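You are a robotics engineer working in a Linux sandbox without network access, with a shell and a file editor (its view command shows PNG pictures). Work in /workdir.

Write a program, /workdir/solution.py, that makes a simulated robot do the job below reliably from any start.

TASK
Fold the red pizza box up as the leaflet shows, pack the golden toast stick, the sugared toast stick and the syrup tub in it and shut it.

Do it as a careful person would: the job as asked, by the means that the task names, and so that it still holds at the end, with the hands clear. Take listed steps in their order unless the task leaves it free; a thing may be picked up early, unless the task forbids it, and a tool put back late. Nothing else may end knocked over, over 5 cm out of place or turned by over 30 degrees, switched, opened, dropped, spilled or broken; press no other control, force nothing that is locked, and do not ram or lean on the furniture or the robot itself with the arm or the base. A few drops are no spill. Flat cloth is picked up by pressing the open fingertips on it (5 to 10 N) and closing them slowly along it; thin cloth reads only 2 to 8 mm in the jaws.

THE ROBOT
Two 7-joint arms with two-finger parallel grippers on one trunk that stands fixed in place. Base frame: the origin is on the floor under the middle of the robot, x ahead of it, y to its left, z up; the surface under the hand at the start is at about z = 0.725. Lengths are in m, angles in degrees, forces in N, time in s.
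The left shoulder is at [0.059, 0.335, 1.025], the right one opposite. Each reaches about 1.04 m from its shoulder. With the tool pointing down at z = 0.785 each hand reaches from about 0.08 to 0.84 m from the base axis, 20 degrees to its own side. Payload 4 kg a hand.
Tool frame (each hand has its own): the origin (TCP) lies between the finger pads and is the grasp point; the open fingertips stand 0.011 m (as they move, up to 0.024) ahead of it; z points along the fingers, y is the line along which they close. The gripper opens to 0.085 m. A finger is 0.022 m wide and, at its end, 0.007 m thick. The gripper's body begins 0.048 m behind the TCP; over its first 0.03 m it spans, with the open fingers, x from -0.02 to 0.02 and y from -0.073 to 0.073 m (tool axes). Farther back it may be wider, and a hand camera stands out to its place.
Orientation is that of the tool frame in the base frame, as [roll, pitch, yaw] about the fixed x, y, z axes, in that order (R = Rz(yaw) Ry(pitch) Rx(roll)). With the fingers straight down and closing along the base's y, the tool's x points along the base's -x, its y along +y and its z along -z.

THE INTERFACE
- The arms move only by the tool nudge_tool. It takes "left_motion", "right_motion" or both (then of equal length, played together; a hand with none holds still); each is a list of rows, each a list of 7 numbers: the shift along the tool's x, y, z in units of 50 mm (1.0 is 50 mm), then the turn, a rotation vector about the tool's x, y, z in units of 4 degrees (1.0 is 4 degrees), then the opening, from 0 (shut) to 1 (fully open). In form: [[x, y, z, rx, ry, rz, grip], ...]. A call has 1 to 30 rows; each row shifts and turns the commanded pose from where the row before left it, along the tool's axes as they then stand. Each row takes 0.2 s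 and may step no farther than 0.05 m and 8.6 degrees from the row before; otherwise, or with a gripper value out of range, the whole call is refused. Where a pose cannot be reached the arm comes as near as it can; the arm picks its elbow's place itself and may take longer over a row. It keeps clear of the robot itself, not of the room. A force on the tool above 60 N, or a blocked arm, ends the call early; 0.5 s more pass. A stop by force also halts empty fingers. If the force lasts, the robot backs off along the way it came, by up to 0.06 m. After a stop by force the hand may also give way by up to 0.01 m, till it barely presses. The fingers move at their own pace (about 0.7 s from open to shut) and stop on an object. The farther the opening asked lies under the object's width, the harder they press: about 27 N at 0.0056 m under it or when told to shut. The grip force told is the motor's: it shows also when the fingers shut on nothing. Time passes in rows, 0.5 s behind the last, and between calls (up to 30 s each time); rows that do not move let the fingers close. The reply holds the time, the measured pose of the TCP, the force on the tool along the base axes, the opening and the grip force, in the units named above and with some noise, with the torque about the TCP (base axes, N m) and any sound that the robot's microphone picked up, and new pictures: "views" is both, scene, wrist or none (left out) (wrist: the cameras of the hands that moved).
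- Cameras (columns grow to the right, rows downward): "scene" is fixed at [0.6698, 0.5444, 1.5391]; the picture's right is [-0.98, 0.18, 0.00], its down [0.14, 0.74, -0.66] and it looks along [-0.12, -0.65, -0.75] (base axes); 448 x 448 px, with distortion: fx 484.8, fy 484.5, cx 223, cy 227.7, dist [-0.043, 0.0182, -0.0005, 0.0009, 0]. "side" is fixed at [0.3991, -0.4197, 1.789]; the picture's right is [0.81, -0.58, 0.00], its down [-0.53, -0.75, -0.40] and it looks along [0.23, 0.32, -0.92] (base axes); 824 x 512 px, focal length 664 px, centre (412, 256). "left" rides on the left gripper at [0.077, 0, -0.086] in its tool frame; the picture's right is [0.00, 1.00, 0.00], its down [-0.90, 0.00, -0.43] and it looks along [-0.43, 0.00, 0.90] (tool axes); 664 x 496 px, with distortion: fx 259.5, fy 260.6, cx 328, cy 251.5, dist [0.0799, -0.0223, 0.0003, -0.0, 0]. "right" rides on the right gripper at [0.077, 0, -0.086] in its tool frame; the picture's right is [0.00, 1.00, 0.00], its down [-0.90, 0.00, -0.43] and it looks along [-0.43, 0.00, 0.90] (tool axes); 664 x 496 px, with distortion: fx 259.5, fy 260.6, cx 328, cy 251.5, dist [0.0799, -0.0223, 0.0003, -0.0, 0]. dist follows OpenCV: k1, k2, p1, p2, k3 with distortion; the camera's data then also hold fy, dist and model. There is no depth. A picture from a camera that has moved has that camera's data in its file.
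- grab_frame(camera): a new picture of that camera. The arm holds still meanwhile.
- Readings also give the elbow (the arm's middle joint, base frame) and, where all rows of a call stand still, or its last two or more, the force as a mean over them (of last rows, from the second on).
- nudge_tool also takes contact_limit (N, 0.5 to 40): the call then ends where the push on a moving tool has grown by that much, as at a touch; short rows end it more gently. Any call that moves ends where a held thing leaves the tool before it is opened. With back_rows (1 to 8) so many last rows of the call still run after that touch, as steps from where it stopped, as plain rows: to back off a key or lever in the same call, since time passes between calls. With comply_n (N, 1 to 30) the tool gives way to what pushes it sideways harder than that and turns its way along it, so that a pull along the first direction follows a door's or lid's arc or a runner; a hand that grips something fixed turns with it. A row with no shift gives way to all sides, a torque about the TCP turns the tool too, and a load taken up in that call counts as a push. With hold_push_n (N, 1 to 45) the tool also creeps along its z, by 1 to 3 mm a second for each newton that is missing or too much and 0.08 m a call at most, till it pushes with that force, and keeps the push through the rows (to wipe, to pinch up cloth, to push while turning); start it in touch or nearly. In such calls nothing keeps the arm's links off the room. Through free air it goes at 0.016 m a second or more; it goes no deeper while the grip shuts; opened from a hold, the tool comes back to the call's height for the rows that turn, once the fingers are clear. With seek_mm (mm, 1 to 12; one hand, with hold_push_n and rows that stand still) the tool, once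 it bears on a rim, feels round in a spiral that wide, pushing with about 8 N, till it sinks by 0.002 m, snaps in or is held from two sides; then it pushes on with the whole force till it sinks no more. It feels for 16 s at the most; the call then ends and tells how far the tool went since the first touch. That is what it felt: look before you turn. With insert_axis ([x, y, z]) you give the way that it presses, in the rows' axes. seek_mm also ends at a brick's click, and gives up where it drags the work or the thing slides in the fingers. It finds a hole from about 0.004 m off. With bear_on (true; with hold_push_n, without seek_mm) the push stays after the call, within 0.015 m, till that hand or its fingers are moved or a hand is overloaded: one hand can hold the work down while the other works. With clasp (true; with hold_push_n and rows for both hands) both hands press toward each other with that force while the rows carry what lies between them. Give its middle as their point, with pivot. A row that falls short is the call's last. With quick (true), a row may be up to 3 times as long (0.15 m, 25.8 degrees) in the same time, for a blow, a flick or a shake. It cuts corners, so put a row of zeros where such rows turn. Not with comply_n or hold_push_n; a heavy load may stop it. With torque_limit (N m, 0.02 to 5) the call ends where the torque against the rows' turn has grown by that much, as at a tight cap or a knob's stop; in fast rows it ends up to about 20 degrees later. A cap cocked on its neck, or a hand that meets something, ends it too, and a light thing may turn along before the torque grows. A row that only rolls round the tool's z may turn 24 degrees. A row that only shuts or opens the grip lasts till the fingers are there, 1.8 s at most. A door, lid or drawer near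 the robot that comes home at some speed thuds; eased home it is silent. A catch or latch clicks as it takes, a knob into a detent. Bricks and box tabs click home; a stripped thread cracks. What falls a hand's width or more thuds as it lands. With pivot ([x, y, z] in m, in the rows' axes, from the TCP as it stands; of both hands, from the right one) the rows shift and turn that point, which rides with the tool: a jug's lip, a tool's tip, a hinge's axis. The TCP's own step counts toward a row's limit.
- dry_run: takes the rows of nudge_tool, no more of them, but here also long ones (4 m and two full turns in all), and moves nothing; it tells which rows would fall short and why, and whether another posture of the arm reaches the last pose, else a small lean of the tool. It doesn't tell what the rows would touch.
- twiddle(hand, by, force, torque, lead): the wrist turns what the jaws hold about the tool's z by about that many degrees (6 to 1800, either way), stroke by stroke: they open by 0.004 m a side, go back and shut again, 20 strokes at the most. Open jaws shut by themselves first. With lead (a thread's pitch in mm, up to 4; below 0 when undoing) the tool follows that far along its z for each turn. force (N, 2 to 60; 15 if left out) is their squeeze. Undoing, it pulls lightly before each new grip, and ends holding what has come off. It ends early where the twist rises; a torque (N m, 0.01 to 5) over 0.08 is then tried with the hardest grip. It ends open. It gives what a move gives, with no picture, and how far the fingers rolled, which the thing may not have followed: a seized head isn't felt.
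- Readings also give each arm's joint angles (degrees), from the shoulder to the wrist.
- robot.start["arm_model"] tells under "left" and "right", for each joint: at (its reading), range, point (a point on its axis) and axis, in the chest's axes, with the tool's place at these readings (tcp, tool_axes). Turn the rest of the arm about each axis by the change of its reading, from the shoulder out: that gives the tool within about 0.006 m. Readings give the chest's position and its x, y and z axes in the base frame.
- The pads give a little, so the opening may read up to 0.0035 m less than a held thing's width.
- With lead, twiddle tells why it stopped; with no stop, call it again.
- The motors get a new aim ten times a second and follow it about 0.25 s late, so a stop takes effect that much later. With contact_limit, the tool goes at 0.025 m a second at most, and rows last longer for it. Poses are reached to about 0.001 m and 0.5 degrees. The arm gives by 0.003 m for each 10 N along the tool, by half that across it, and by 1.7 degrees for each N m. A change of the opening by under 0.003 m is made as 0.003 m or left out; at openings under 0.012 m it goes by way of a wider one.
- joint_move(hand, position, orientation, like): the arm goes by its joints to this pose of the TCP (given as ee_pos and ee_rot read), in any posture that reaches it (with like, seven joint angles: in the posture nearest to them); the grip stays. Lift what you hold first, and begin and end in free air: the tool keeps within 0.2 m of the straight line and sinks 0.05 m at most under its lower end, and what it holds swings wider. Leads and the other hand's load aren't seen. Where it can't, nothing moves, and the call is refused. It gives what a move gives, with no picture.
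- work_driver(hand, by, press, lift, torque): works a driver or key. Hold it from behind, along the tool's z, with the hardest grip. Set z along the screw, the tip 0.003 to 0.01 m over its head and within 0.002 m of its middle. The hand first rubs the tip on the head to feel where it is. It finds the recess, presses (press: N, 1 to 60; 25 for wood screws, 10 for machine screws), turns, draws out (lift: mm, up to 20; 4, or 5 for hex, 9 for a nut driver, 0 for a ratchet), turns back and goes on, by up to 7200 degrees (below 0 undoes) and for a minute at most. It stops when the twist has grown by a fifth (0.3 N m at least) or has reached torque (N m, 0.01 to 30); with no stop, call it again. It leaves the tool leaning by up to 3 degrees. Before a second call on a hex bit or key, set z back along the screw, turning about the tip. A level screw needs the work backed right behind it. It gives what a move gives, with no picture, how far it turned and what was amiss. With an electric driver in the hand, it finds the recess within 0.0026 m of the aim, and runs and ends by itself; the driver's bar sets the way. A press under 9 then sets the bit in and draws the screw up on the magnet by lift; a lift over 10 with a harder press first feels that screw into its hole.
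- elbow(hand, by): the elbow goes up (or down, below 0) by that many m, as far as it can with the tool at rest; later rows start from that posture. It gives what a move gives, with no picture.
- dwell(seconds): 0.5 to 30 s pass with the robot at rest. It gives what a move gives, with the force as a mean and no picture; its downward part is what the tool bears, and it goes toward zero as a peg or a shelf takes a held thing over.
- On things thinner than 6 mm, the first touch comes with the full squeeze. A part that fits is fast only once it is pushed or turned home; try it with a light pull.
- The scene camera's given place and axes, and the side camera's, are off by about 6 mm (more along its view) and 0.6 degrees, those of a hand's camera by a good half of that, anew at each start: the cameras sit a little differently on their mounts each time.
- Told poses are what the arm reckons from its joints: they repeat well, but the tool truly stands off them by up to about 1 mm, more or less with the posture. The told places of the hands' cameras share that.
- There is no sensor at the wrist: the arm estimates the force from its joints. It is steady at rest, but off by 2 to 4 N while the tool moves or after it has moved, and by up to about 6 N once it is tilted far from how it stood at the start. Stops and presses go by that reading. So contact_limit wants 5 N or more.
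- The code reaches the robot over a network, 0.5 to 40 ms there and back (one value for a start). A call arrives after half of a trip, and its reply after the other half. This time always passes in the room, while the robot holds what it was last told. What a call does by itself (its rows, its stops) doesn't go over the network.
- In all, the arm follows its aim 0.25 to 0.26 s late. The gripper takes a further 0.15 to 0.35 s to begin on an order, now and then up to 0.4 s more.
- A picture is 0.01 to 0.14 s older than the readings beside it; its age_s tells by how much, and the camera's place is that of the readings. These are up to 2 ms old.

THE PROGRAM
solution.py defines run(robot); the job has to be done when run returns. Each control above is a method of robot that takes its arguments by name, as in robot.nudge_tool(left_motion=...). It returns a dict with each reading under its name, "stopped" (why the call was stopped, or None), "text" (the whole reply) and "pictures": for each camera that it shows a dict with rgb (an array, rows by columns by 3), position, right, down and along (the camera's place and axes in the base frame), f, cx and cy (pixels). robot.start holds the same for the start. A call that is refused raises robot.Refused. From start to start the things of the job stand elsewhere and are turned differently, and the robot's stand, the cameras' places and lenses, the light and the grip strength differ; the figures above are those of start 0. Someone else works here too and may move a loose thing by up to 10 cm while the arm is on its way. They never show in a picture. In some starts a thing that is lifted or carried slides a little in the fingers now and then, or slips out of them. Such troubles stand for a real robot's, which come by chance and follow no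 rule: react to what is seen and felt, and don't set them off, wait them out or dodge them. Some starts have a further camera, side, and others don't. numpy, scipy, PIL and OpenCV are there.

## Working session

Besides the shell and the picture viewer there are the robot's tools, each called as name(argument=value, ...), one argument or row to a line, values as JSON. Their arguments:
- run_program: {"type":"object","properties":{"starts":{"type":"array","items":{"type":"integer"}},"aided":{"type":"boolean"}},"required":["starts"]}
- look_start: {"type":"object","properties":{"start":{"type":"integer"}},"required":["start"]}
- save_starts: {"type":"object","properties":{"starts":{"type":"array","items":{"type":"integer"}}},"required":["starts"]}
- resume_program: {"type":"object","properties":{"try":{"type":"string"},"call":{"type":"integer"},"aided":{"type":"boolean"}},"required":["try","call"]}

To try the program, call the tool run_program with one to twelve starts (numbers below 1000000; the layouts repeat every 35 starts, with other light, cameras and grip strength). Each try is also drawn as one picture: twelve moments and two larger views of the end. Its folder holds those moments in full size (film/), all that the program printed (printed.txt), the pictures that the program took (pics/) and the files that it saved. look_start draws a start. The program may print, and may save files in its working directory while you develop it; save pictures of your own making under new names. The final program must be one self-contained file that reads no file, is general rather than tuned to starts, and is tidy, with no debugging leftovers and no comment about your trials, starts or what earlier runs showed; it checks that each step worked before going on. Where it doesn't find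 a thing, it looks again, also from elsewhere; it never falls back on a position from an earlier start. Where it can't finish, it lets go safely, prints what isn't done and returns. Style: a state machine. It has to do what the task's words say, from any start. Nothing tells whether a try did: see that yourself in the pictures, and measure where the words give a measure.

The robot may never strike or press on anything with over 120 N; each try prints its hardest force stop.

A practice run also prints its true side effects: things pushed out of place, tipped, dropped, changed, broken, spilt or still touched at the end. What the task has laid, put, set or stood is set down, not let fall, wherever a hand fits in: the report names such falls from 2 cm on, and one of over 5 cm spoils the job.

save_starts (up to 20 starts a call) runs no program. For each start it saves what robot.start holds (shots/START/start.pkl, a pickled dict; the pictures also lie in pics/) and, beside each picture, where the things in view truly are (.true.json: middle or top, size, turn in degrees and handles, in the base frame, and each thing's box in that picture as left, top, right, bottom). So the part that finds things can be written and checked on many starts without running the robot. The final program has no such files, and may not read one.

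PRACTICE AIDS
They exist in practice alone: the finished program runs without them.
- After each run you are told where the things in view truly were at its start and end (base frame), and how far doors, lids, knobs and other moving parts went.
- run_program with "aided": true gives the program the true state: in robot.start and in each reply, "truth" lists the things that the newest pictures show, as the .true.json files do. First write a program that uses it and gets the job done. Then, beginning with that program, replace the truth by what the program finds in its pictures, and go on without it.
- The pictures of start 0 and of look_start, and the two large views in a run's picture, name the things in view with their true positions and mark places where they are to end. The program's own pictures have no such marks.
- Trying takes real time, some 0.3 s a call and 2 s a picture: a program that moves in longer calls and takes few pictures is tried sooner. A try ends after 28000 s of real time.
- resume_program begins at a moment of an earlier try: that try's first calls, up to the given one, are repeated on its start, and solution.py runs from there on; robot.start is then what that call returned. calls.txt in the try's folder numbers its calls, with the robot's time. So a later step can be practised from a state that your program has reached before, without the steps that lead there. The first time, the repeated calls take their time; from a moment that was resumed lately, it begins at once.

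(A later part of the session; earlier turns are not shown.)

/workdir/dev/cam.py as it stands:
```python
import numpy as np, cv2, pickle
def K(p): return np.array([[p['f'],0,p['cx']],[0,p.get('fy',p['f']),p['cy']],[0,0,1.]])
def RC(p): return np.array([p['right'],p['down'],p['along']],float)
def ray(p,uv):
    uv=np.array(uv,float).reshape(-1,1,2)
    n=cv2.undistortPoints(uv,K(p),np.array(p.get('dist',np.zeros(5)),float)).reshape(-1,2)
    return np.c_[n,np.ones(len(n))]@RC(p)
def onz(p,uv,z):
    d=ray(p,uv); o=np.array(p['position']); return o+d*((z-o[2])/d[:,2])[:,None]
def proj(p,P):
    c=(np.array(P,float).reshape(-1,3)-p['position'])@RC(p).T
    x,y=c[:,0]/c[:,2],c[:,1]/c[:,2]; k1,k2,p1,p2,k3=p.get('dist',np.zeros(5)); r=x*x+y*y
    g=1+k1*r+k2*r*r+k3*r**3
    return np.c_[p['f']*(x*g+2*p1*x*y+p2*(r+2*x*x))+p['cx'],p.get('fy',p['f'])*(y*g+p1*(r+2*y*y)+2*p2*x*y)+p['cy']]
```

View /workdir/tmp/a.png

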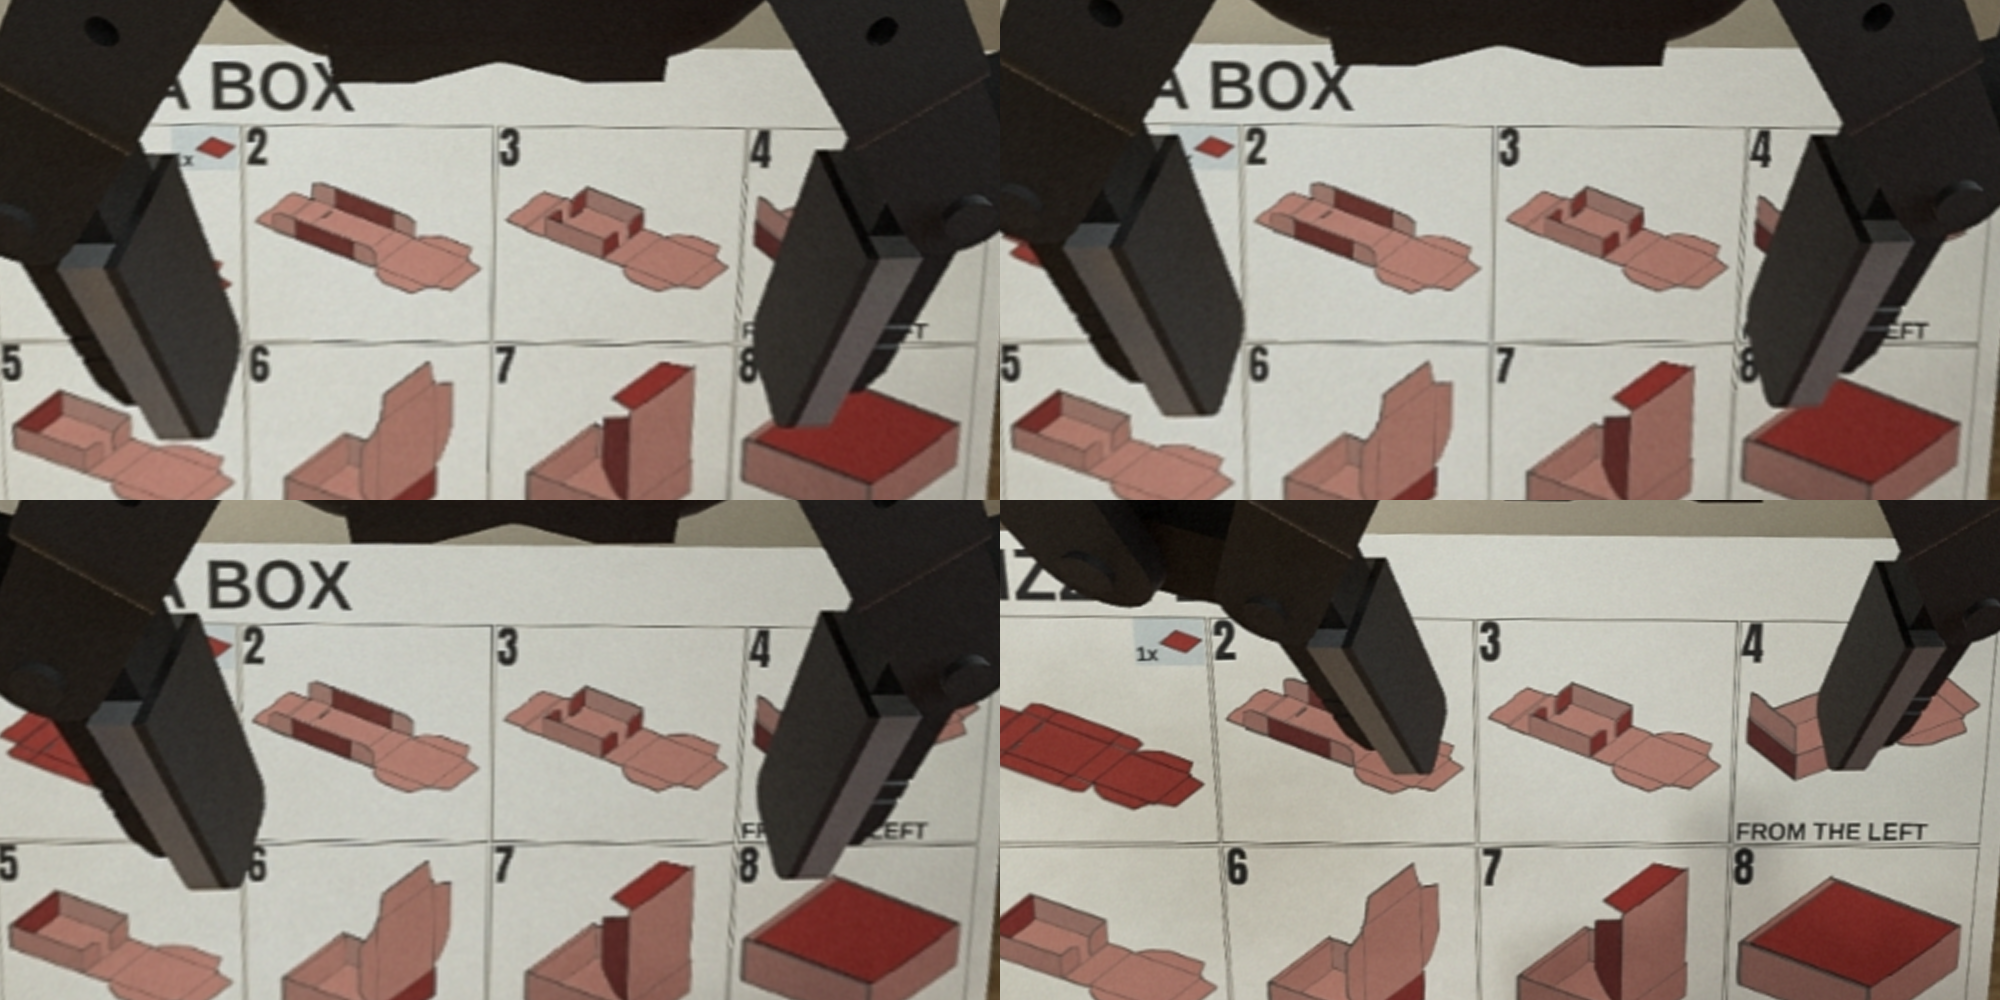

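```bash
cd /workdir; python3 - <<'E'
import sys; sys.path.insert(0,'/workdir/dev')
from cam import *
a=np.radians(-154); ex=np.array([np.cos(a),np.sin(a),0]); ey=np.array([-np.sin(a),np.cos(a),0]); c=np.array([0.64,-0.2215,0.728])
ims=[]
S=3
for i,(y0,y1) in [(1,(-210,100)),(3,(40,350))]:
    p,t=pickle.load(open(f'runs/004_start0/blank{i}.pkl','rb'))
    u,v=np.meshgrid(np.arange(-150*S,150*S)/S/1000,np.arange(y1*S,y0*S,-1)/S/1000)
    P=c+u[...,None]*ex+v[...,None]*ey
    uv=proj(p,P).reshape(*u.shape,2).astype(np.float32)
    im=cv2.remap(p['rgb'][:,:,::-1].copy(),uv[...,0],uv[...,1],cv2.INTER_CUBIC)
    im=cv2.convertScaleAbs(im,alpha=1.5)
    for x in range(-140,150,20):
        cv2.line(im,((x+150)*S,0),((x+150)*S,10),(255,255,0)); cv2.putText(im,str(x),((x+150)*S-12,24),0,0.4,(255,255,0))
    for y in range(y0//20*20,y1,20):
        cv2.line(im,(0,(y1-y)*S),(10,(y1-y)*S),(255,255,0)); cv2.putText(im,str(y),(12,(y1-y)*S+4),0,0.4,(255,255,0))
    ims.append(im)
cv2.imwrite('tmp/a.png',np.hstack(ims))
E
```

```text
(no output)
```

View /workdir/tmp/a.png

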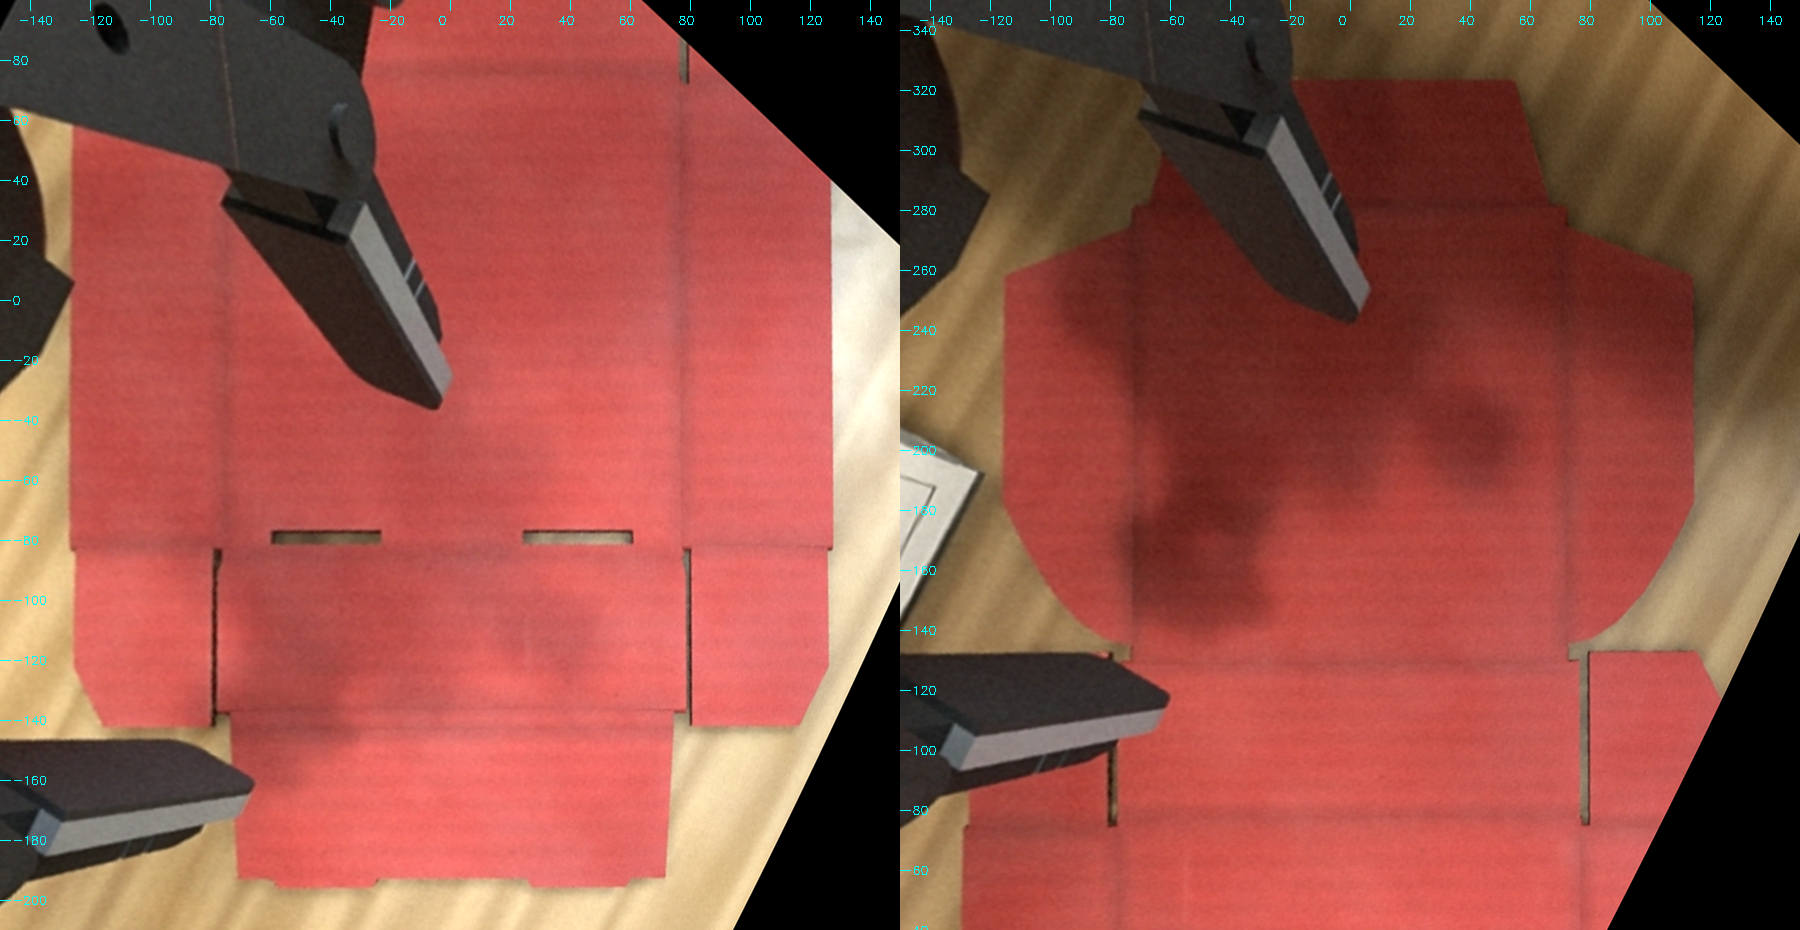

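```bash
cd /workdir; cat > dev/lib1.py <<'E'
import numpy as np, cv2, pickle, time
from scipy.spatial.transform import Rotation as Rot

def rpy(v): return Rot.from_euler('xyz', v, degrees=True).as_matrix()
def Rz(a): return Rot.from_euler('z', a, degrees=True).as_matrix()
def Ry(a): return Rot.from_euler('y', a, degrees=True).as_matrix()
def Rx(a): return Rot.from_euler('x', a, degrees=True).as_matrix()
def sind(a): return np.sin(np.radians(a))
def cosd(a): return np.cos(np.radians(a))
DOWN = np.diag([-1., 1., -1.])
np.set_printoptions(precision=4, suppress=True, linewidth=160)
HANDS = ('left', 'right')

def tipz(g):
    """How far the fingertips stand ahead of the TCP at opening g (0..1), mm."""
    return np.interp(g, [0, .25, .5, .75, 1], [24.3, 23.4, 21.2, 17.3, 11.0])

def ori(cam, lean=0, toward=0):
    """Fingers down, camera on the side of azimuth cam, then the wrist leaned toward an azimuth."""
    return Rz(toward) @ Ry(lean) @ Rz(-toward) @ Rz(cam - 180) @ DOWN

class Bot:
    def __init__(s, robot):
        s.r = robot
        s.last = robot.start
        s.grip = {h: float(np.clip(s.last[h+'_gripper_width']/0.085, 0, 1)) for h in HANDS}
        s.cmd = {h: s.pose(h) for h in HANDS}
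        s.o = np.array([0, 0, 0.725]); s.B = np.eye(3)
        s.T = {}; s.n = 0
        s.note()
    def note(s):
        for t in s.last.get('truth') or []: s.T[t['name'].replace('red pizza box', 'box')] = t
    def frame(s, x, y, yaw):
        s.o = np.array([x, y, 0.725]); s.B = Rz(yaw); s.yaw = yaw
    def true_frame(s):
        t = s.T['box']; s.frame(t['centre'][0], t['centre'][1], t['yaw'])
    def pose(s, h):
        return np.array(s.last[h+'_ee_pos']), rpy(s.last[h+'_ee_rot'])
    def W(s, p, R, g, at=(0, 0, 0)):
        """Waypoint that puts the tool point 'at' (mm from the fingertips' middle) at p (box frame, mm)."""
        Rw = s.B @ R
        off = np.array(at, float) + [0, 0, tipz(g)]
        return (s.o + s.B @ np.array(p, float)/1000 - Rw @ off/1000, Rw, g)
    def tip(s, h, at=(0, 0, 0)):
        p, R = s.pose(h)
        off = np.array(at, float) + [0, 0, tipz(s.grip[h])]
        return s.B.T @ (p + R @ off/1000 - s.o)*1000
    def go(s, left=None, right=None, step=0.04, turn=7.5, views=None, quiet=False, **kw):
        W = {h: w for h, w in (('left', left), ('right', right)) if w}
        n = max(len(w) for w in W.values())
        cur = {h: (*s.cmd[h], s.grip[h]) for h in W}
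        rows = {h: [] for h in W}
        for k in range(n):
            tg = {h: W[h][min(k, len(W[h])-1)] for h in W}
            rv = {h: Rot.from_matrix(cur[h][1].T @ tg[h][1]).as_rotvec() for h in W}
            m = max(1, *[int(np.ceil(max(np.linalg.norm(tg[h][0]-cur[h][0])/step, np.degrees(np.linalg.norm(rv[h]))/turn))) for h in W])
            for h in W:
                p, R, g = cur[h]; d = (tg[h][0]-p)/m; dR = Rot.from_rotvec(rv[h]/m).as_matrix()
                for i in range(m):
                    rows[h].append([float(x) for x in (*(R.T@d/0.05), *(np.degrees(rv[h]/m)/4), tg[h][2])]); R = R@dR
                cur[h] = tg[h]
        N = len(rows[h]); short = False
        for i in range(0, N, 30):
            a = {h+'_motion': r[i:i+30] for h, r in rows.items()}
            if views and i+30 >= N: a['views'] = views
            s.last = s.r.nudge_tool(**a, **kw); s.n += 1
            extra = [l for l in s.last['text'].split('\n') if l and not l.startswith(('t:', 'left_', 'right_', 'chest', 'left joints', 'right joints'))]
            if extra: print('   !!', extra)
            short = 'out of reach' in s.last['text']
            if s.last['stopped'] or short: break
        s.note()
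        for h in W:
            s.grip[h] = cur[h][2]
            p, R = s.pose(h)
            s.cmd[h] = (p, R) if s.last['stopped'] or short else cur[h][:2]
            if not quiet:
                print(f'[{s.n}]', h[0], 'tip', s.tip(h).round(1), 'err', (s.B.T@(p-cur[h][0])*1000).round(1), round(np.degrees(Rot.from_matrix(R.T@cur[h][1]).magnitude()),1), 'F', (s.B.T@s.last[h+'_force']).round(1), 'w', s.last[h+'_gripper_width'], 'q', np.round(s.last[h+'_joint angles']).astype(int).tolist())
        return s.last
    def hold(s, h, g=None):
        return (*s.cmd[h], s.grip[h] if g is None else g)
    def snap(s, cam, name=None):
        r = s.r.grab_frame(camera=cam); s.n += 1
        p = r['pictures'][cam]
        for t in r.get('truth') or []: s.T[t['name'].replace('red pizza box', 'box')] = t
        if r.get('truth'): s.last['truth'] = r['truth']
        if name: pickle.dump((p, r.get('truth'), {k: v for k, v in s.last.items() if k not in ('pictures', 'truth')}), open(name+'.pkl', 'wb'))
        return p
    def state(s, tag=''):
        out = []
        for t in s.last.get('truth') or []:
            n = t['name'].replace('red pizza box', '').strip()
            if 'now' in t: out.append(f"{''.join(w[0] for w in n.split()).upper()}={t['now']:.0f}")
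            if n == '': out.insert(0, f"box {t['centre']} {t['yaw']} tilt {t['tilt']}")
        print('   ', tag, ' '.join(out))
E
cat > dev/e2.py <<'E'
def run(robot):
    b = Bot(robot); b.true_frame(); b.state()
    # box frame: x right (world +y), y back (world -x)
    RL = ori(90, 25, 0); RR = ori(90, 20, 180)
    # hands: camera toward robot (box +y): closing axis along box x
    b.go(left=[b.W((30,0,150), RL, 0), b.W((30,0,12), RL, 0)], right=[b.W((-150,0,150), RR, 0), b.W((-145,0,12), RR, 0)])
    b.go(left=[b.W((30,0,-5), RL, 0)], step=0.002, contact_limit=6)
    b.go(left=[b.hold('left')]*4)
    b.go(left=[b.W(b.tip('left')-[0,0,2], RL, 0)]*4)
    b.go(left=[b.hold('left')]*4)
    b.go(left=[b.hold('left')]*4)
    b.go(right=[b.W((-145,0,-5), RR, 0)], step=0.002, contact_limit=6)
    b.go(right=[b.hold('right')]*4)
    z0 = b.tip('right')[2]+1.0
    b.snap('right'); b.snap('side'); b.state()
    b.go(right=[b.W((-133,0,z0), RR, 0)]*3, step=0.003); b.state()
    b.go(right=[b.W((-131.5,0,z0), RR, 0)]*3, step=0.003); b.state()
    for a in (5, 10, 20, 40, 60, 90):
        r = 48
        b.go(right=[b.W((-76.5-7-r*cosd(a),0,z0+r*sind(a)), RR, 0)], step=0.005); b.state(a)
    b.snap('right'); b.snap('side'); b.state()
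    b.go(right=[b.W((-150,0,50), RR, 0)], step=0.02); b.state('released')
    for i in range(3):
        b.last = robot.dwell(seconds=3); b.state('later')
    b.snap('right'); b.snap('side'); b.state()
E
cat dev/lib1.py dev/e2.py > solution.py
```

```text
(no output)
```

run_program(
  starts=[24],
  aided=true,
)

```text
start 24: the program ran to its end; ended at 35 s after 26 calls; force stops 0; side effects: toast box is still touched; picture: runs/005_start24/film.png
truly, at the start (base frame, m): red pizza box middle [0.56, -0.15, 0.726], turned 91.0 degrees; golden toast stick middle [0.433, 0.119, 0.743], turned -69.0 degrees; red pizza box inside top [0.558, -0.15, 0.728], turned 91.0 degrees; sugared toast stick middle [0.491, 0.137, 0.743], turned -78.0 degrees; syrup tub middle [0.553, 0.156, 0.747], turned -73.0 degrees; red pizza box left side middle [0.562, -0.253, 0.726], turned to -0.0 degrees (shut 90.0, open 0.0); purple straw middle [0.57, 0.35, 0.8], turned 0.0 degrees; red pizza box left front ear middle [0.669, -0.25, 0.726], turned to -0.0 degrees (shut 90.0, open 0.0); red pizza box left back ear middle [0.455, -0.254, 0.726], turned to 0.0 degrees (shut 90.0, open 0.0); yellow straw middle [0.62, 0.35, 0.8], turned 0.0 degrees; red pizza box front wall middle [0.667, -0.148, 0.726], turned to -0.0 degrees (shut 90.0, open 0.0); red pizza box back wall middle [0.452, -0.152, 0.726], turned to -0.0 degrees (shut 90.0, open 0.0); serving slate middle [0.495, 0.138, 0.729], turned -73.0 degrees; red pizza box wall top middle [0.696, -0.148, 0.726], turned to -0.0 degrees (shut 90.0, open 0.0); green straw middle [0.67, 0.35, 0.8], turned 0.0 degrees; red pizza box inner wall middle [0.724, -0.147, 0.726], turned to 0.0 degrees (shut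 90.0, open 0.0)
truly, at the end (base frame, m): red pizza box middle [0.56, -0.151, 0.726], turned 91.0 degrees; golden toast stick middle [0.433, 0.119, 0.743], turned -69.0 degrees; red pizza box inside top [0.558, -0.151, 0.728], turned 91.0 degrees; sugared toast stick middle [0.491, 0.137, 0.743], turned -78.0 degrees; syrup tub middle [0.553, 0.156, 0.747], turned -73.0 degrees; red pizza box right side middle [0.558, -0.048, 0.726], turned to 0.0 degrees (shut 90.0, open 0.0); red pizza box left side middle [0.562, -0.253, 0.726], turned to 0.0 degrees (shut 90.0, open 0.0); red pizza box front wall middle [0.667, -0.149, 0.726], turned to 0.0 degrees (shut 90.0, open 0.0); red pizza box back wall middle [0.453, -0.153, 0.726], turned to 0.0 degrees (shut 90.0, open 0.0); red pizza box right front ear middle [0.665, -0.047, 0.727], turned to -0.0 degrees (shut 90.0, open 0.0); red pizza box right back ear middle [0.451, -0.051, 0.727], turned to 0.0 degrees (shut 90.0, open 0.0); red pizza box left back ear middle [0.455, -0.255, 0.726], turned to 0.0 degrees (shut 90.0, open 0.0); red pizza box left front ear middle [0.669, -0.251, 0.727], turned to -0.0 degrees (shut 90.0, open 0.0); red pizza box wall top middle [0.696, -0.148, 0.726], turned to -0.0 degrees (shut 90.0, open 0.0); red pizza box inner wall middle [0.724, -0.148, 0.726], turned to -0.0 degrees (shut 90.0, open 0.0); red pizza box lid middle [0.351, -0.155, 0.726], turned to -0.0 degrees (shut 90.0, open 0.0)
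truly, parts that move: red pizza box left side turns from 90 (shut) to 0 (open) degrees: -0 at the start, -0 to -0 on the way, 0 at the end; red pizza box left front ear turns from 90 (shut) to 0 (open) degrees: -0 at the start, -0 to -0 on the way, -0 at the end; red pizza box left back ear turns from 90 (shut) to 0 (open) degrees: 0 at the start, 0 to 0 on the way, 0 at the end; red pizza box front wall turns from 90 (shut) to 0 (open) degrees: -0 at the start, -0 to -0 on the way, 0 at the end; red pizza box back wall turns from 90 (shut) to 0 (open) degrees: -0 at the start, -0 to -0 on the way, 0 at the end; red pizza box wall top turns from 90 (shut) to 0 (open) degrees: -0 at the start, -0 to -0 on the way, -0 at the end; red pizza box inner wall turns from 90 (shut) to 0 (open) degrees: 0 at the start, 0 to 0 on the way, -0 at the end; red pizza box right side turns from 90 (shut) to 0 (open) degrees: -0 at the start, -0 to -0 on the way, 0 at the end
3 -0.2 -0.3] w 0.0 q [-39, 67, -59, 92, 45, 49, 153]
     box [0.56, -0.151, 0.726] 91.0 tilt 0 LS=0 RS=0 LBE=0 FW=0 LFE=-0 BW=0 RFE=0 RBE=0 WT=-0 IW=-0 L=-0
[12] r tip [-131.5    0.7    2.3] err [0.  0.6 0.4] 0.1 F [-1.3 -0.7 -0.1] w 0.0 q [-38, 67, -59, 92, 45, 49, 152]
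     box [0.56, -0.151, 0.726] 91.0 tilt 0 LS=0 RS=0 LBE=0 FW=0 LFE=-0 BW=0 RFE=0 RBE=0 WT=-0 IW=-0 L=-0
[13] r tip [-131.5    0.8    6.6] err [-0.2  0.7  0.5] 0.1 F [-1.4 -0.2 -0.9] w 0.0 q [-39, 67, -59, 92, 44, 49, 152]
    5 box [0.56, -0.151, 0.726] 91.0 tilt 0 LS=0 RS=0 LBE=0 FW=0 LFE=-0 BW=0 RFE=0 RBE=0 WT=-0 IW=-0 L=-0
[14] r tip [-130.6    0.3    9.9] err [ 0.2  0.3 -0.3] 0.1 F [-1.2 -0.3  0. ] w 0.0 q [-39, 67, -59, 92, 44, 50, 152]
    10 box [0.56, -0.151, 0.726] 91.0 tilt 0 LS=0 RS=0 FW=0 LBE=0 LFE=-0 BW=0 RFE=-0 RBE=0 WT=-0 IW=-0 L=-0
[15] r tip [-128.7    0.3   19. ] err [-0.1  0.3  0.7] 0.1 F [-1.7  0.  -1. ] w 0.0 q [-39, 66, -60, 92, 44, 50, 152]
    20 box [0.56, -0.151, 0.726] 91.0 tilt 0 LS=0 RS=0 FW=0 BW=0 LBE=0 LFE=-0 RFE=-0 RBE=0 WT=-0 IW=-0 L=-0
[16] r tip [-119.9    0.4   33. ] err [0.4 0.3 0.3] 0.2 F [-1.2  0.3 -0.3] w 0.0 q [-38, 64, -61, 92, 43, 51, 152]
    40 box [0.56, -0.151, 0.726] 91.0 tilt 0 LS=0 RS=0 FW=0 BW=0 LBE=0 LFE=-0 RFE=-0 RBE=0 WT=-0 IW=-0 L=-0
[17] r tip [-107.8    0.4   43.1] err [-0.3  0.4 -0.4] 0.1 F [-1.4 -0.3 -1.1] w 0.0 q [-37, 63, -61, 92, 42, 52, 150]
    60 box [0.56, -0.151, 0.726] 91.0 tilt 0 LS=0 RS=0 FW=0 BW=0 RFE=-0 LBE=0 LFE=-0 RBE=0 WT=-0 IW=-0 L=-0
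[18] r tip [-83.    0.6  49.8] err [ 0.5  0.6 -0.1] 0.2 F [-2.3  0.8  0.2] w 0.0 q [-34, 62, -61, 93, 42, 51, 148]
    90 box [0.56, -0.151, 0.726] 91.0 tilt 0 RS=0 LS=0 FW=0 BW=0 RFE=-0 RBE=0 LBE=0 LFE=-0 WT=-0 IW=-0 L=-0
     box [0.56, -0.151, 0.726] 91.0 tilt 0 RS=0 LS=0 FW=0 BW=0 RFE=-0 RBE=0 LBE=0 LFE=-0 WT=-0 IW=-0 L=-0
[21] r tip [-149.6    1.    50.7] err [0.4 1.  0.7] 0.1 F [-0.8 -1.8  0.8] w 0.0 q [-42, 64, -62, 91, 41, 55, 155]
    released box [0.56, -0.151, 0.726] 91.0 tilt 0 RS=0 LS=0 FW=0 BW=0 RFE=-0 RBE=0 LBE=0 LFE=-0 WT=-0 IW=-0 L=-0
    later box [0.56, -0.151, 0.726] 91.0 tilt 0 RS=0 LS=0 FW=0 BW=0 RFE=-0 RBE=0 LBE=0 LFE=-0 WT=-0 IW=-0 L=-0
    later box [0.56, -0.151, 0.726] 91.0 tilt 0 RS=0 LS=0 FW=0 BW=0 RFE=-0 RBE=0 LBE=0 LFE=-0 WT=-0 IW=-0 L=-0
    later box [0.56, -0.151, 0.726] 91.0 tilt 0 RS=0 LS=0 FW=0 BW=0 RFE=-0 RBE=0 LBE=0 LFE=-0 WT=-0 IW=-0 L=-0
     box [0.56, -0.151, 0.726] 91.0 tilt 0 RS=0 LS=0 FW=0 BW=0 RFE=-0 RBE=0 LBE=0 LFE=-0 WT=-0 IW=-0 L=-0
```

```bash
cd /workdir; cat $(ls -d runs/* | tail -1)/printed.txt
```

```text
     box [0.56, -0.15, 0.726] 91.0 tilt 0 LS=-0 LFE=-0 LBE=0 FW=-0 BW=-0 WT=-0 IW=0
[1] l tip [29.3 -0.1 12.2] err [-0.7 -0.1  0.2] 0.1 F [ 0.8 -0.1  0.3] w 0.0 q [15, 63, -35, 74, 16, 35, 138]
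[1] r tip [-144.2   -0.2   11.5] err [ 0.8 -0.2 -0.5] 0.2 F [-1.1 -0.5  0.5] w 0.0 q [-40, 67, -60, 92, 44, 51, 154]
   !! ["stopped in row 8 (left hand): the force on the tool changed by as much as was asked; the commanded pose now lies on the row's line, as far along as the tool got"]
[2] l tip [29.6 -0.3  3.9] err [-0.5 -0.3  8.9] 0.2 F [0.8 0.3 2.7] w 0.0 q [15, 64, -35, 74, 17, 34, 138]
[3] l tip [29.6 -0.3  4. ] err [0.  0.  0.1] 0.0 F [0.8 0.2 2.5] w 0.0 q [15, 64, -35, 74, 17, 34, 138]
[4] l tip [29.5 -0.2  3.7] err [-0.1  0.   1.7] 0.3 F [0.8 0.7 4.3] w 0.0 q [15, 64, -35, 74, 17, 34, 138]
[5] l tip [29.5 -0.2  3.7] err [-0.1  0.   1.7] 0.3 F [0.8 0.7 4.3] w 0.0 q [15, 64, -35, 74, 17, 34, 138]
[6] l tip [29.5 -0.2  3.7] err [-0.1  0.   1.7] 0.3 F [0.8 0.7 4.3] w 0.0 q [15, 64, -35, 74, 17, 34, 138]
   !! ["stopped in row 8 (right hand): the force on the tool changed by as much as was asked; the commanded pose now lies on the row's line, as far along as the tool got"]
[7] r tip [-144.1   -0.6    0.8] err [ 1.  -0.6  5.8] 0.1 F [-1.  -1.3  1.2] w 0.0 q [-40, 68, -59, 92, 45, 50, 154]
[8] r tip [-144.1   -0.6    0.9] err [0.  0.  0.1] 0.0 F [-0.7 -1.3  0.8] w 0.0 q [-40, 68, -59, 92, 45, 50, 154]
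     box [0.56, -0.151, 0.726] 91.0 tilt 0 LS=0 RS=0 FW=0 BW=0 LFE=-0 LBE=0 RFE=0 RBE=0 WT=-0 IW=-0 L=-0
[11] r tip [-132.8    0.3    2.4] err [0.2 0.3 0.5] 0.1 F [-1.3 -0.2 -0.3] w 0.0 q [-39, 67, -59, 92, 45, 49, 153]
     box [0.56, -0.151, 0.726] 91.0 tilt 0 LS=0 RS=0 LBE=0 FW=0 LFE=-0 BW=0 RFE=0 RBE=0 WT=-0 IW=-0 L=-0
[12] r tip [-131.5    0.7    2.3] err [0.  0.6 0.4] 0.1 F [-1.3 -0.7 -0.1] w 0.0 q [-38, 67, -59, 92, 45, 49, 152]
     box [0.56, -0.151, 0.726] 91.0 tilt 0 LS=0 RS=0 LBE=0 FW=0 LFE=-0 BW=0 RFE=0 RBE=0 WT=-0 IW=-0 L=-0
[13] r tip [-131.5    0.8    6.6] err [-0.2  0.7  0.5] 0.1 F [-1.4 -0.2 -0.9] w 0.0 q [-39, 67, -59, 92, 44, 49, 152]
    5 box [0.56, -0.151, 0.726] 91.0 tilt 0 LS=0 RS=0 LBE=0 FW=0 LFE=-0 BW=0 RFE=0 RBE=0 WT=-0 IW=-0 L=-0
[14] r tip [-130.6    0.3    9.9] err [ 0.2  0.3 -0.3] 0.1 F [-1.2 -0.3  0. ] w 0.0 q [-39, 67, -59, 92, 44, 50, 152]
    10 box [0.56, -0.151, 0.726] 91.0 tilt 0 LS=0 RS=0 FW=0 LBE=0 LFE=-0 BW=0 RFE=-0 RBE=0 WT=-0 IW=-0 L=-0
[15] r tip [-128.7    0.3   19. ] err [-0.1  0.3  0.7] 0.1 F [-1.7  0.  -1. ] w 0.0 q [-39, 66, -60, 92, 44, 50, 152]
    20 box [0.56, -0.151, 0.726] 91.0 tilt 0 LS=0 RS=0 FW=0 BW=0 LBE=0 LFE=-0 RFE=-0 RBE=0 WT=-0 IW=-0 L=-0
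[16] r tip [-119.9    0.4   33. ] err [0.4 0.3 0.3] 0.2 F [-1.2  0.3 -0.3] w 0.0 q [-38, 64, -61, 92, 43, 51, 152]
    40 box [0.56, -0.151, 0.726] 91.0 tilt 0 LS=0 RS=0 FW=0 BW=0 LBE=0 LFE=-0 RFE=-0 RBE=0 WT=-0 IW=-0 L=-0
[17] r tip [-107.8    0.4   43.1] err [-0.3  0.4 -0.4] 0.1 F [-1.4 -0.3 -1.1] w 0.0 q [-37, 63, -61, 92, 42, 52, 150]
    60 box [0.56, -0.151, 0.726] 91.0 tilt 0 LS=0 RS=0 FW=0 BW=0 RFE=-0 LBE=0 LFE=-0 RBE=0 WT=-0 IW=-0 L=-0
[18] r tip [-83.    0.6  49.8] err [ 0.5  0.6 -0.1] 0.2 F [-2.3  0.8  0.2] w 0.0 q [-34, 62, -61, 93, 42, 51, 148]
    90 box [0.56, -0.151, 0.726] 91.0 tilt 0 RS=0 LS=0 FW=0 BW=0 RFE=-0 RBE=0 LBE=0 LFE=-0 WT=-0 IW=-0 L=-0
     box [0.56, -0.151, 0.726] 91.0 tilt 0 RS=0 LS=0 FW=0 BW=0 RFE=-0 RBE=0 LBE=0 LFE=-0 WT=-0 IW=-0 L=-0
[21] r tip [-149.6    1.    50.7] err [0.4 1.  0.7] 0.1 F [-0.8 -1.8  0.8] w 0.0 q [-42, 64, -62, 91, 41, 55, 155]
    released box [0.56, -0.151, 0.726] 91.0 tilt 0 RS=0 LS=0 FW=0 BW=0 RFE=-0 RBE=0 LBE=0 LFE=-0 WT=-0 IW=-0 L=-0
    later box [0.56, -0.151, 0.726] 91.0 tilt 0 RS=0 LS=0 FW=0 BW=0 RFE=-0 RBE=0 LBE=0 LFE=-0 WT=-0 IW=-0 L=-0
    later box [0.56, -0.151, 0.726] 91.0 tilt 0 RS=0 LS=0 FW=0 BW=0 RFE=-0 RBE=0 LBE=0 LFE=-0 WT=-0 IW=-0 L=-0
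    later box [0.56, -0.151, 0.726] 91.0 tilt 0 RS=0 LS=0 FW=0 BW=0 RFE=-0 RBE=0 LBE=0 LFE=-0 WT=-0 IW=-0 L=-0
     box [0.56, -0.151, 0.726] 91.0 tilt 0 RS=0 LS=0 FW=0 BW=0 RFE=-0 RBE=0 LBE=0 LFE=-0 WT=-0 IW=-0 L=-0
```

```bash
cd /workdir; cat > dev/sheet.py <<'E'
import sys,glob,cv2,numpy as np,os
# usage: sheet.py pattern [cols] [width] [run]
run=sys.argv[4] if len(sys.argv)>4 else sorted(glob.glob('/workdir/runs/*'))[-1]
fs=[]
for pat in sys.argv[1].split(','): fs+=sorted(glob.glob(f'{run}/{pat}'))
fs=[f for f in fs if f.endswith('.png') and not os.path.basename(f).startswith('000_')]
cols=int(sys.argv[2]) if len(sys.argv)>2 else 3; w=int(sys.argv[3]) if len(sys.argv)>3 else 600; h=w*3//4
ims=[]
for f in fs:
    im=cv2.imread(f); k=min(w/im.shape[1],h/im.shape[0]); im=cv2.resize(im,None,fx=k,fy=k,interpolation=cv2.INTER_AREA if k<1 else cv2.INTER_CUBIC)
    c=np.zeros((h,w,3),np.uint8); c[:im.shape[0],:im.shape[1]]=im[:h,:w]
    cv2.putText(c,os.path.basename(f)[:-4],(5,18),0,0.55,(255,255,0),2); ims.append(c)
while len(ims)%cols: ims.append(np.zeros((h,w,3),np.uint8))
cv2.imwrite('/workdir/tmp/a.jpg',np.vstack([np.hstack(ims[i:i+cols]) for i in range(0,len(ims),cols)]),[1,90])
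print(run,len(fs))
E
python3 dev/sheet.py 'pics/009*,pics/010*' 2 800
```

```text
Traceback (most recent call last):
  File "/workdir/dev/sheet.py", line 14, in <module>
    cv2.imwrite('/workdir/tmp/a.jpg',np.vstack([np.hstack(ims[i:i+cols]) for i in range(0,len(ims),cols)]),[1,90])
                                     ~~~~~~~~~^^^^^^^^^^^^^^^^^^^^^^^^^^^^^^^^^^^^^^^^^^^^^^^^^^^^^^^^^^^^
ValueError: need at least one array to concatenate
```

View /workdir/tmp/a.jpg

```text
The path /workdir/tmp/a.jpg does not exist. Please provide a valid path.
```

View /workdir/runs/005_start24/film.png

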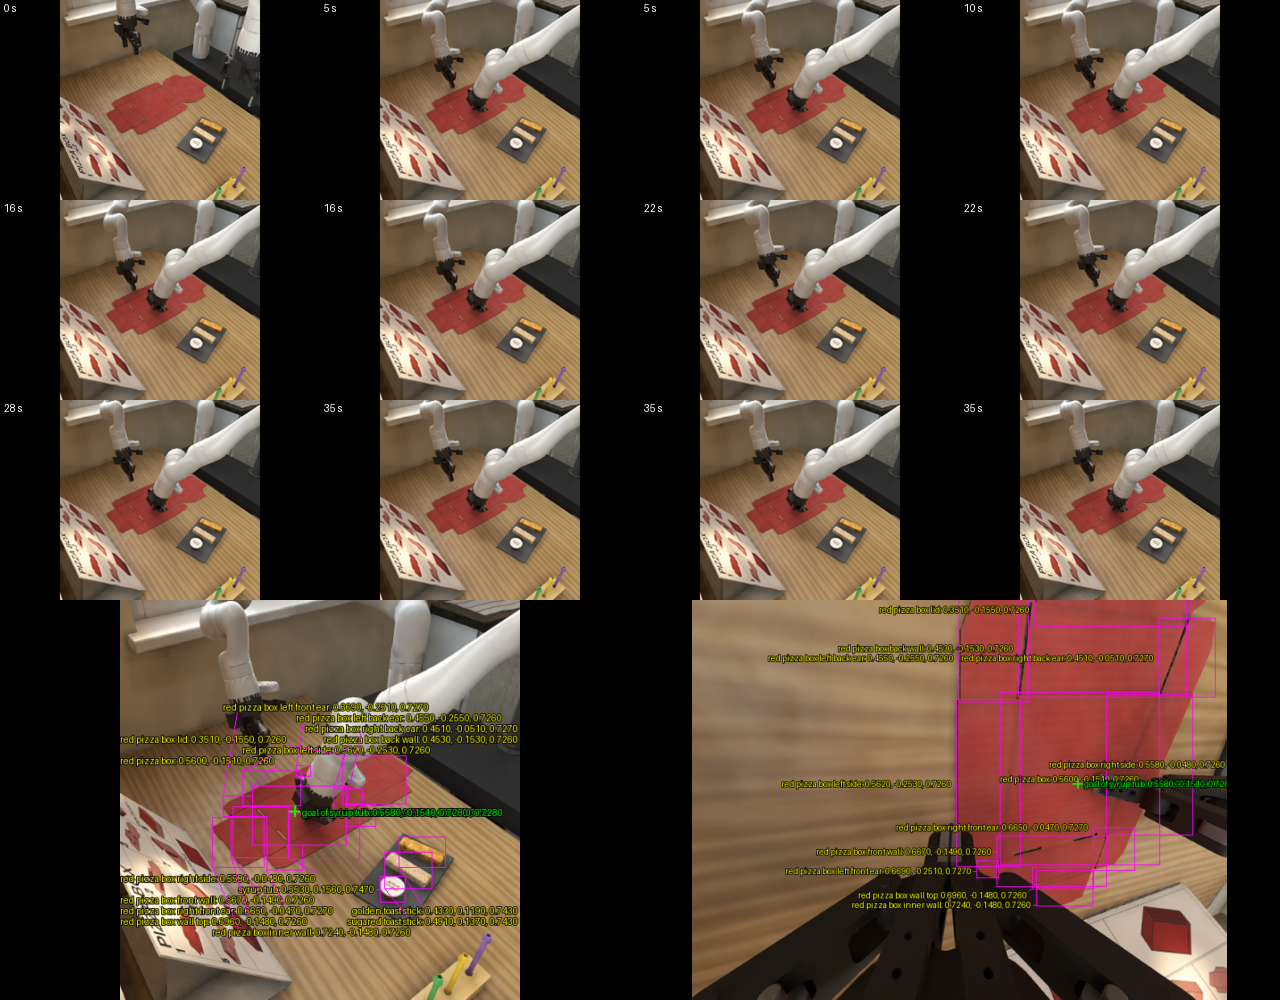

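```bash
cd /workdir; ls runs/005_start24/pics | grep png | tr '\n' ' '; cat >> dev/lib1.py <<'E'

_log = open('log.txt', 'w')
def print(*a):
    _log.write(' '.join(str(x) for x in a)+'\n'); _log.flush()
E
cat > dev/log.sh <<'E'
#!/bin/bash
cat $(ls -d /workdir/runs/* | tail -1)/log.txt | sed 's/; the commanded pose now lies.*//' 
E
chmod +x dev/log.sh
cat > dev/e3.py <<'E'
def run(robot):
    b = Bot(robot); b.frame(0.5,-0.45,0)
    def touch(R, g, tag, z0=16):
        b.go(right=[b.W((0,0,30), R, g)]*2+[b.W((0,0,z0), R, g)]*2, quiet=True)
        f0 = b.last['right_force'][2]
        b.go(right=[b.W((0,0,-8), R, g)], step=0.0015, contact_limit=5, quiet=True)
        z1 = b.tip('right')[2]; f1 = b.last['right_force'][2]-f0
        p, Q = b.cmd['right']
        b.go(right=[(p-[0,0,0.003], Q, g)]*4, quiet=True)
        print(tag, g, 'z', z1.round(2), 'f', round(f1,1), 'then z', b.tip('right')[2].round(2), 'f', round(b.last['right_force'][2]-f0,1), b.last['right_gripper_width'])
        b.go(right=[b.W((0,0,30), R, g)], quiet=True)
    b.go(right=[b.W((0,0,150), ori(90), 0)])
    for g in (0, 0.25, 0.5, 0.75, 1): touch(ori(90), g, 'vertical', 8)
    for lean in (10, 20, 35, 50): touch(ori(90, lean, 180), 0, f'lean y {lean}')
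    for lean in (10, 20, 35, 50): touch(ori(90, lean, 90), 0, f'lean x {lean}', 20)
    # photograph the right hand with the left
    b.frame(0.5, 0, 0)
    RL = ori(90, 64.5, 90)
    for cam, g in ((180,1),(180,0),(90,0),(90,1)):
        b.go(left=[b.W((0,150,260), RL, 1)], right=[b.W((0,-50,260), ori(cam), g)]*4)
        b.snap('left', f'hand{cam}_{g}')
E
cat dev/lib1.py dev/e3.py > solution.py
```

```text
000_left.png 000_right.png 000_scene.png 000_side.png 011_right.png 012_side.png 023_right.png 024_side.png 031_right.png 032_side.png 
```

run_program(
  starts=[24],
)

```text
start 24: the program ran to its end; ended at 98 s after 61 calls; force stops 0; side effects: none; picture: runs/006_start24/film.png
truly, at the start (base frame, m): red pizza box middle [0.56, -0.15, 0.726], turned 91.0 degrees; golden toast stick middle [0.433, 0.119, 0.743], turned -69.0 degrees; red pizza box inside top [0.558, -0.15, 0.728], turned 91.0 degrees; sugared toast stick middle [0.491, 0.137, 0.743], turned -78.0 degrees; syrup tub middle [0.553, 0.156, 0.747], turned -73.0 degrees; red pizza box left side middle [0.562, -0.253, 0.726], turned to -0.0 degrees (shut 90.0, open 0.0); purple straw middle [0.57, 0.35, 0.8], turned 0.0 degrees; red pizza box left front ear middle [0.669, -0.25, 0.726], turned to -0.0 degrees (shut 90.0, open 0.0); red pizza box left back ear middle [0.455, -0.254, 0.726], turned to 0.0 degrees (shut 90.0, open 0.0); yellow straw middle [0.62, 0.35, 0.8], turned 0.0 degrees; red pizza box front wall middle [0.667, -0.148, 0.726], turned to -0.0 degrees (shut 90.0, open 0.0); red pizza box back wall middle [0.452, -0.152, 0.726], turned to -0.0 degrees (shut 90.0, open 0.0); serving slate middle [0.495, 0.138, 0.729], turned -73.0 degrees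; red pizza box wall top middle [0.696, -0.148, 0.726], turned to -0.0 degrees (shut 90.0, open 0.0); green straw middle [0.67, 0.35, 0.8], turned 0.0 degrees; red pizza box inner wall middle [0.724, -0.147, 0.726], turned to 0.0 degrees (shut 90.0, open 0.0)
truly, at the end (base frame, m): red pizza box middle [0.56, -0.15, 0.726], turned 91.0 degrees; golden toast stick middle [0.433, 0.119, 0.743], turned -69.0 degrees; red pizza box inside top [0.558, -0.15, 0.728], turned 91.0 degrees; sugared toast stick middle [0.491, 0.137, 0.743], turned -78.0 degrees; syrup tub middle [0.553, 0.156, 0.747], turned -73.0 degrees; serving slate middle [0.495, 0.138, 0.729], turned -73.0 degrees; red pizza box right back ear middle [0.451, -0.05, 0.726], turned to 0.0 degrees (shut 90.0, open 0.0); purple straw middle [0.57, 0.35, 0.8], turned 0.0 degrees; red pizza box right side middle [0.558, -0.048, 0.726], turned to -0.0 degrees (shut 90.0, open 0.0); red pizza box back wall middle [0.452, -0.152, 0.726], turned to -0.0 degrees (shut 90.0, open 0.0); yellow straw middle [0.62, 0.35, 0.8], turned 0.0 degrees; red pizza box right lid wing middle [0.345, -0.063, 0.726], turned to 0.0 degrees (shut 90.0, open 0.0); red pizza box right front ear middle [0.665, -0.046, 0.726], turned to -0.0 degrees (shut 90.0, open 0.0); green straw middle [0.67, 0.35, 0.8], turned 0.0 degrees; red pizza box lid middle [0.35, -0.154, 0.726], turned to 0.0 degrees (shut 90.0, open 0.0); red pizza box front wall middle [0.667, -0.148, 0.726], turned to -0.0 degrees (shut 90.0, open 0.0)
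truly, parts that move: red pizza box left side turns from 90 (shut) to 0 (open) degrees: -0 at the start, -0 to -0 on the way, -0 at the end; red pizza box left front ear turns from 90 (shut) to 0 (open) degrees: -0 at the start, -0 to -0 on the way, -0 at the end; red pizza box left back ear turns from 90 (shut) to 0 (open) degrees: 0 at the start, 0 to 0 on the way, 0 at the end; red pizza box front wall turns from 90 (shut) to 0 (open) degrees: -0 at the start, -0 to -0 on the way, -0 at the end; red pizza box back wall turns from 90 (shut) to 0 (open) degrees: -0 at the start, -0 to -0 on the way, -0 at the end; red pizza box wall top turns from 90 (shut) to 0 (open) degrees: -0 at the start, -0 to -0 on the way, -0 at the end; red pizza box inner wall turns from 90 (shut) to 0 (open) degrees: 0 at the start, 0 to 0 on the way, 0 at the end; red pizza box left lid wing turns from 90 (shut) to 0 (open) degrees: 0 at the start, 0 to 0 on the way, 0 at the end
```

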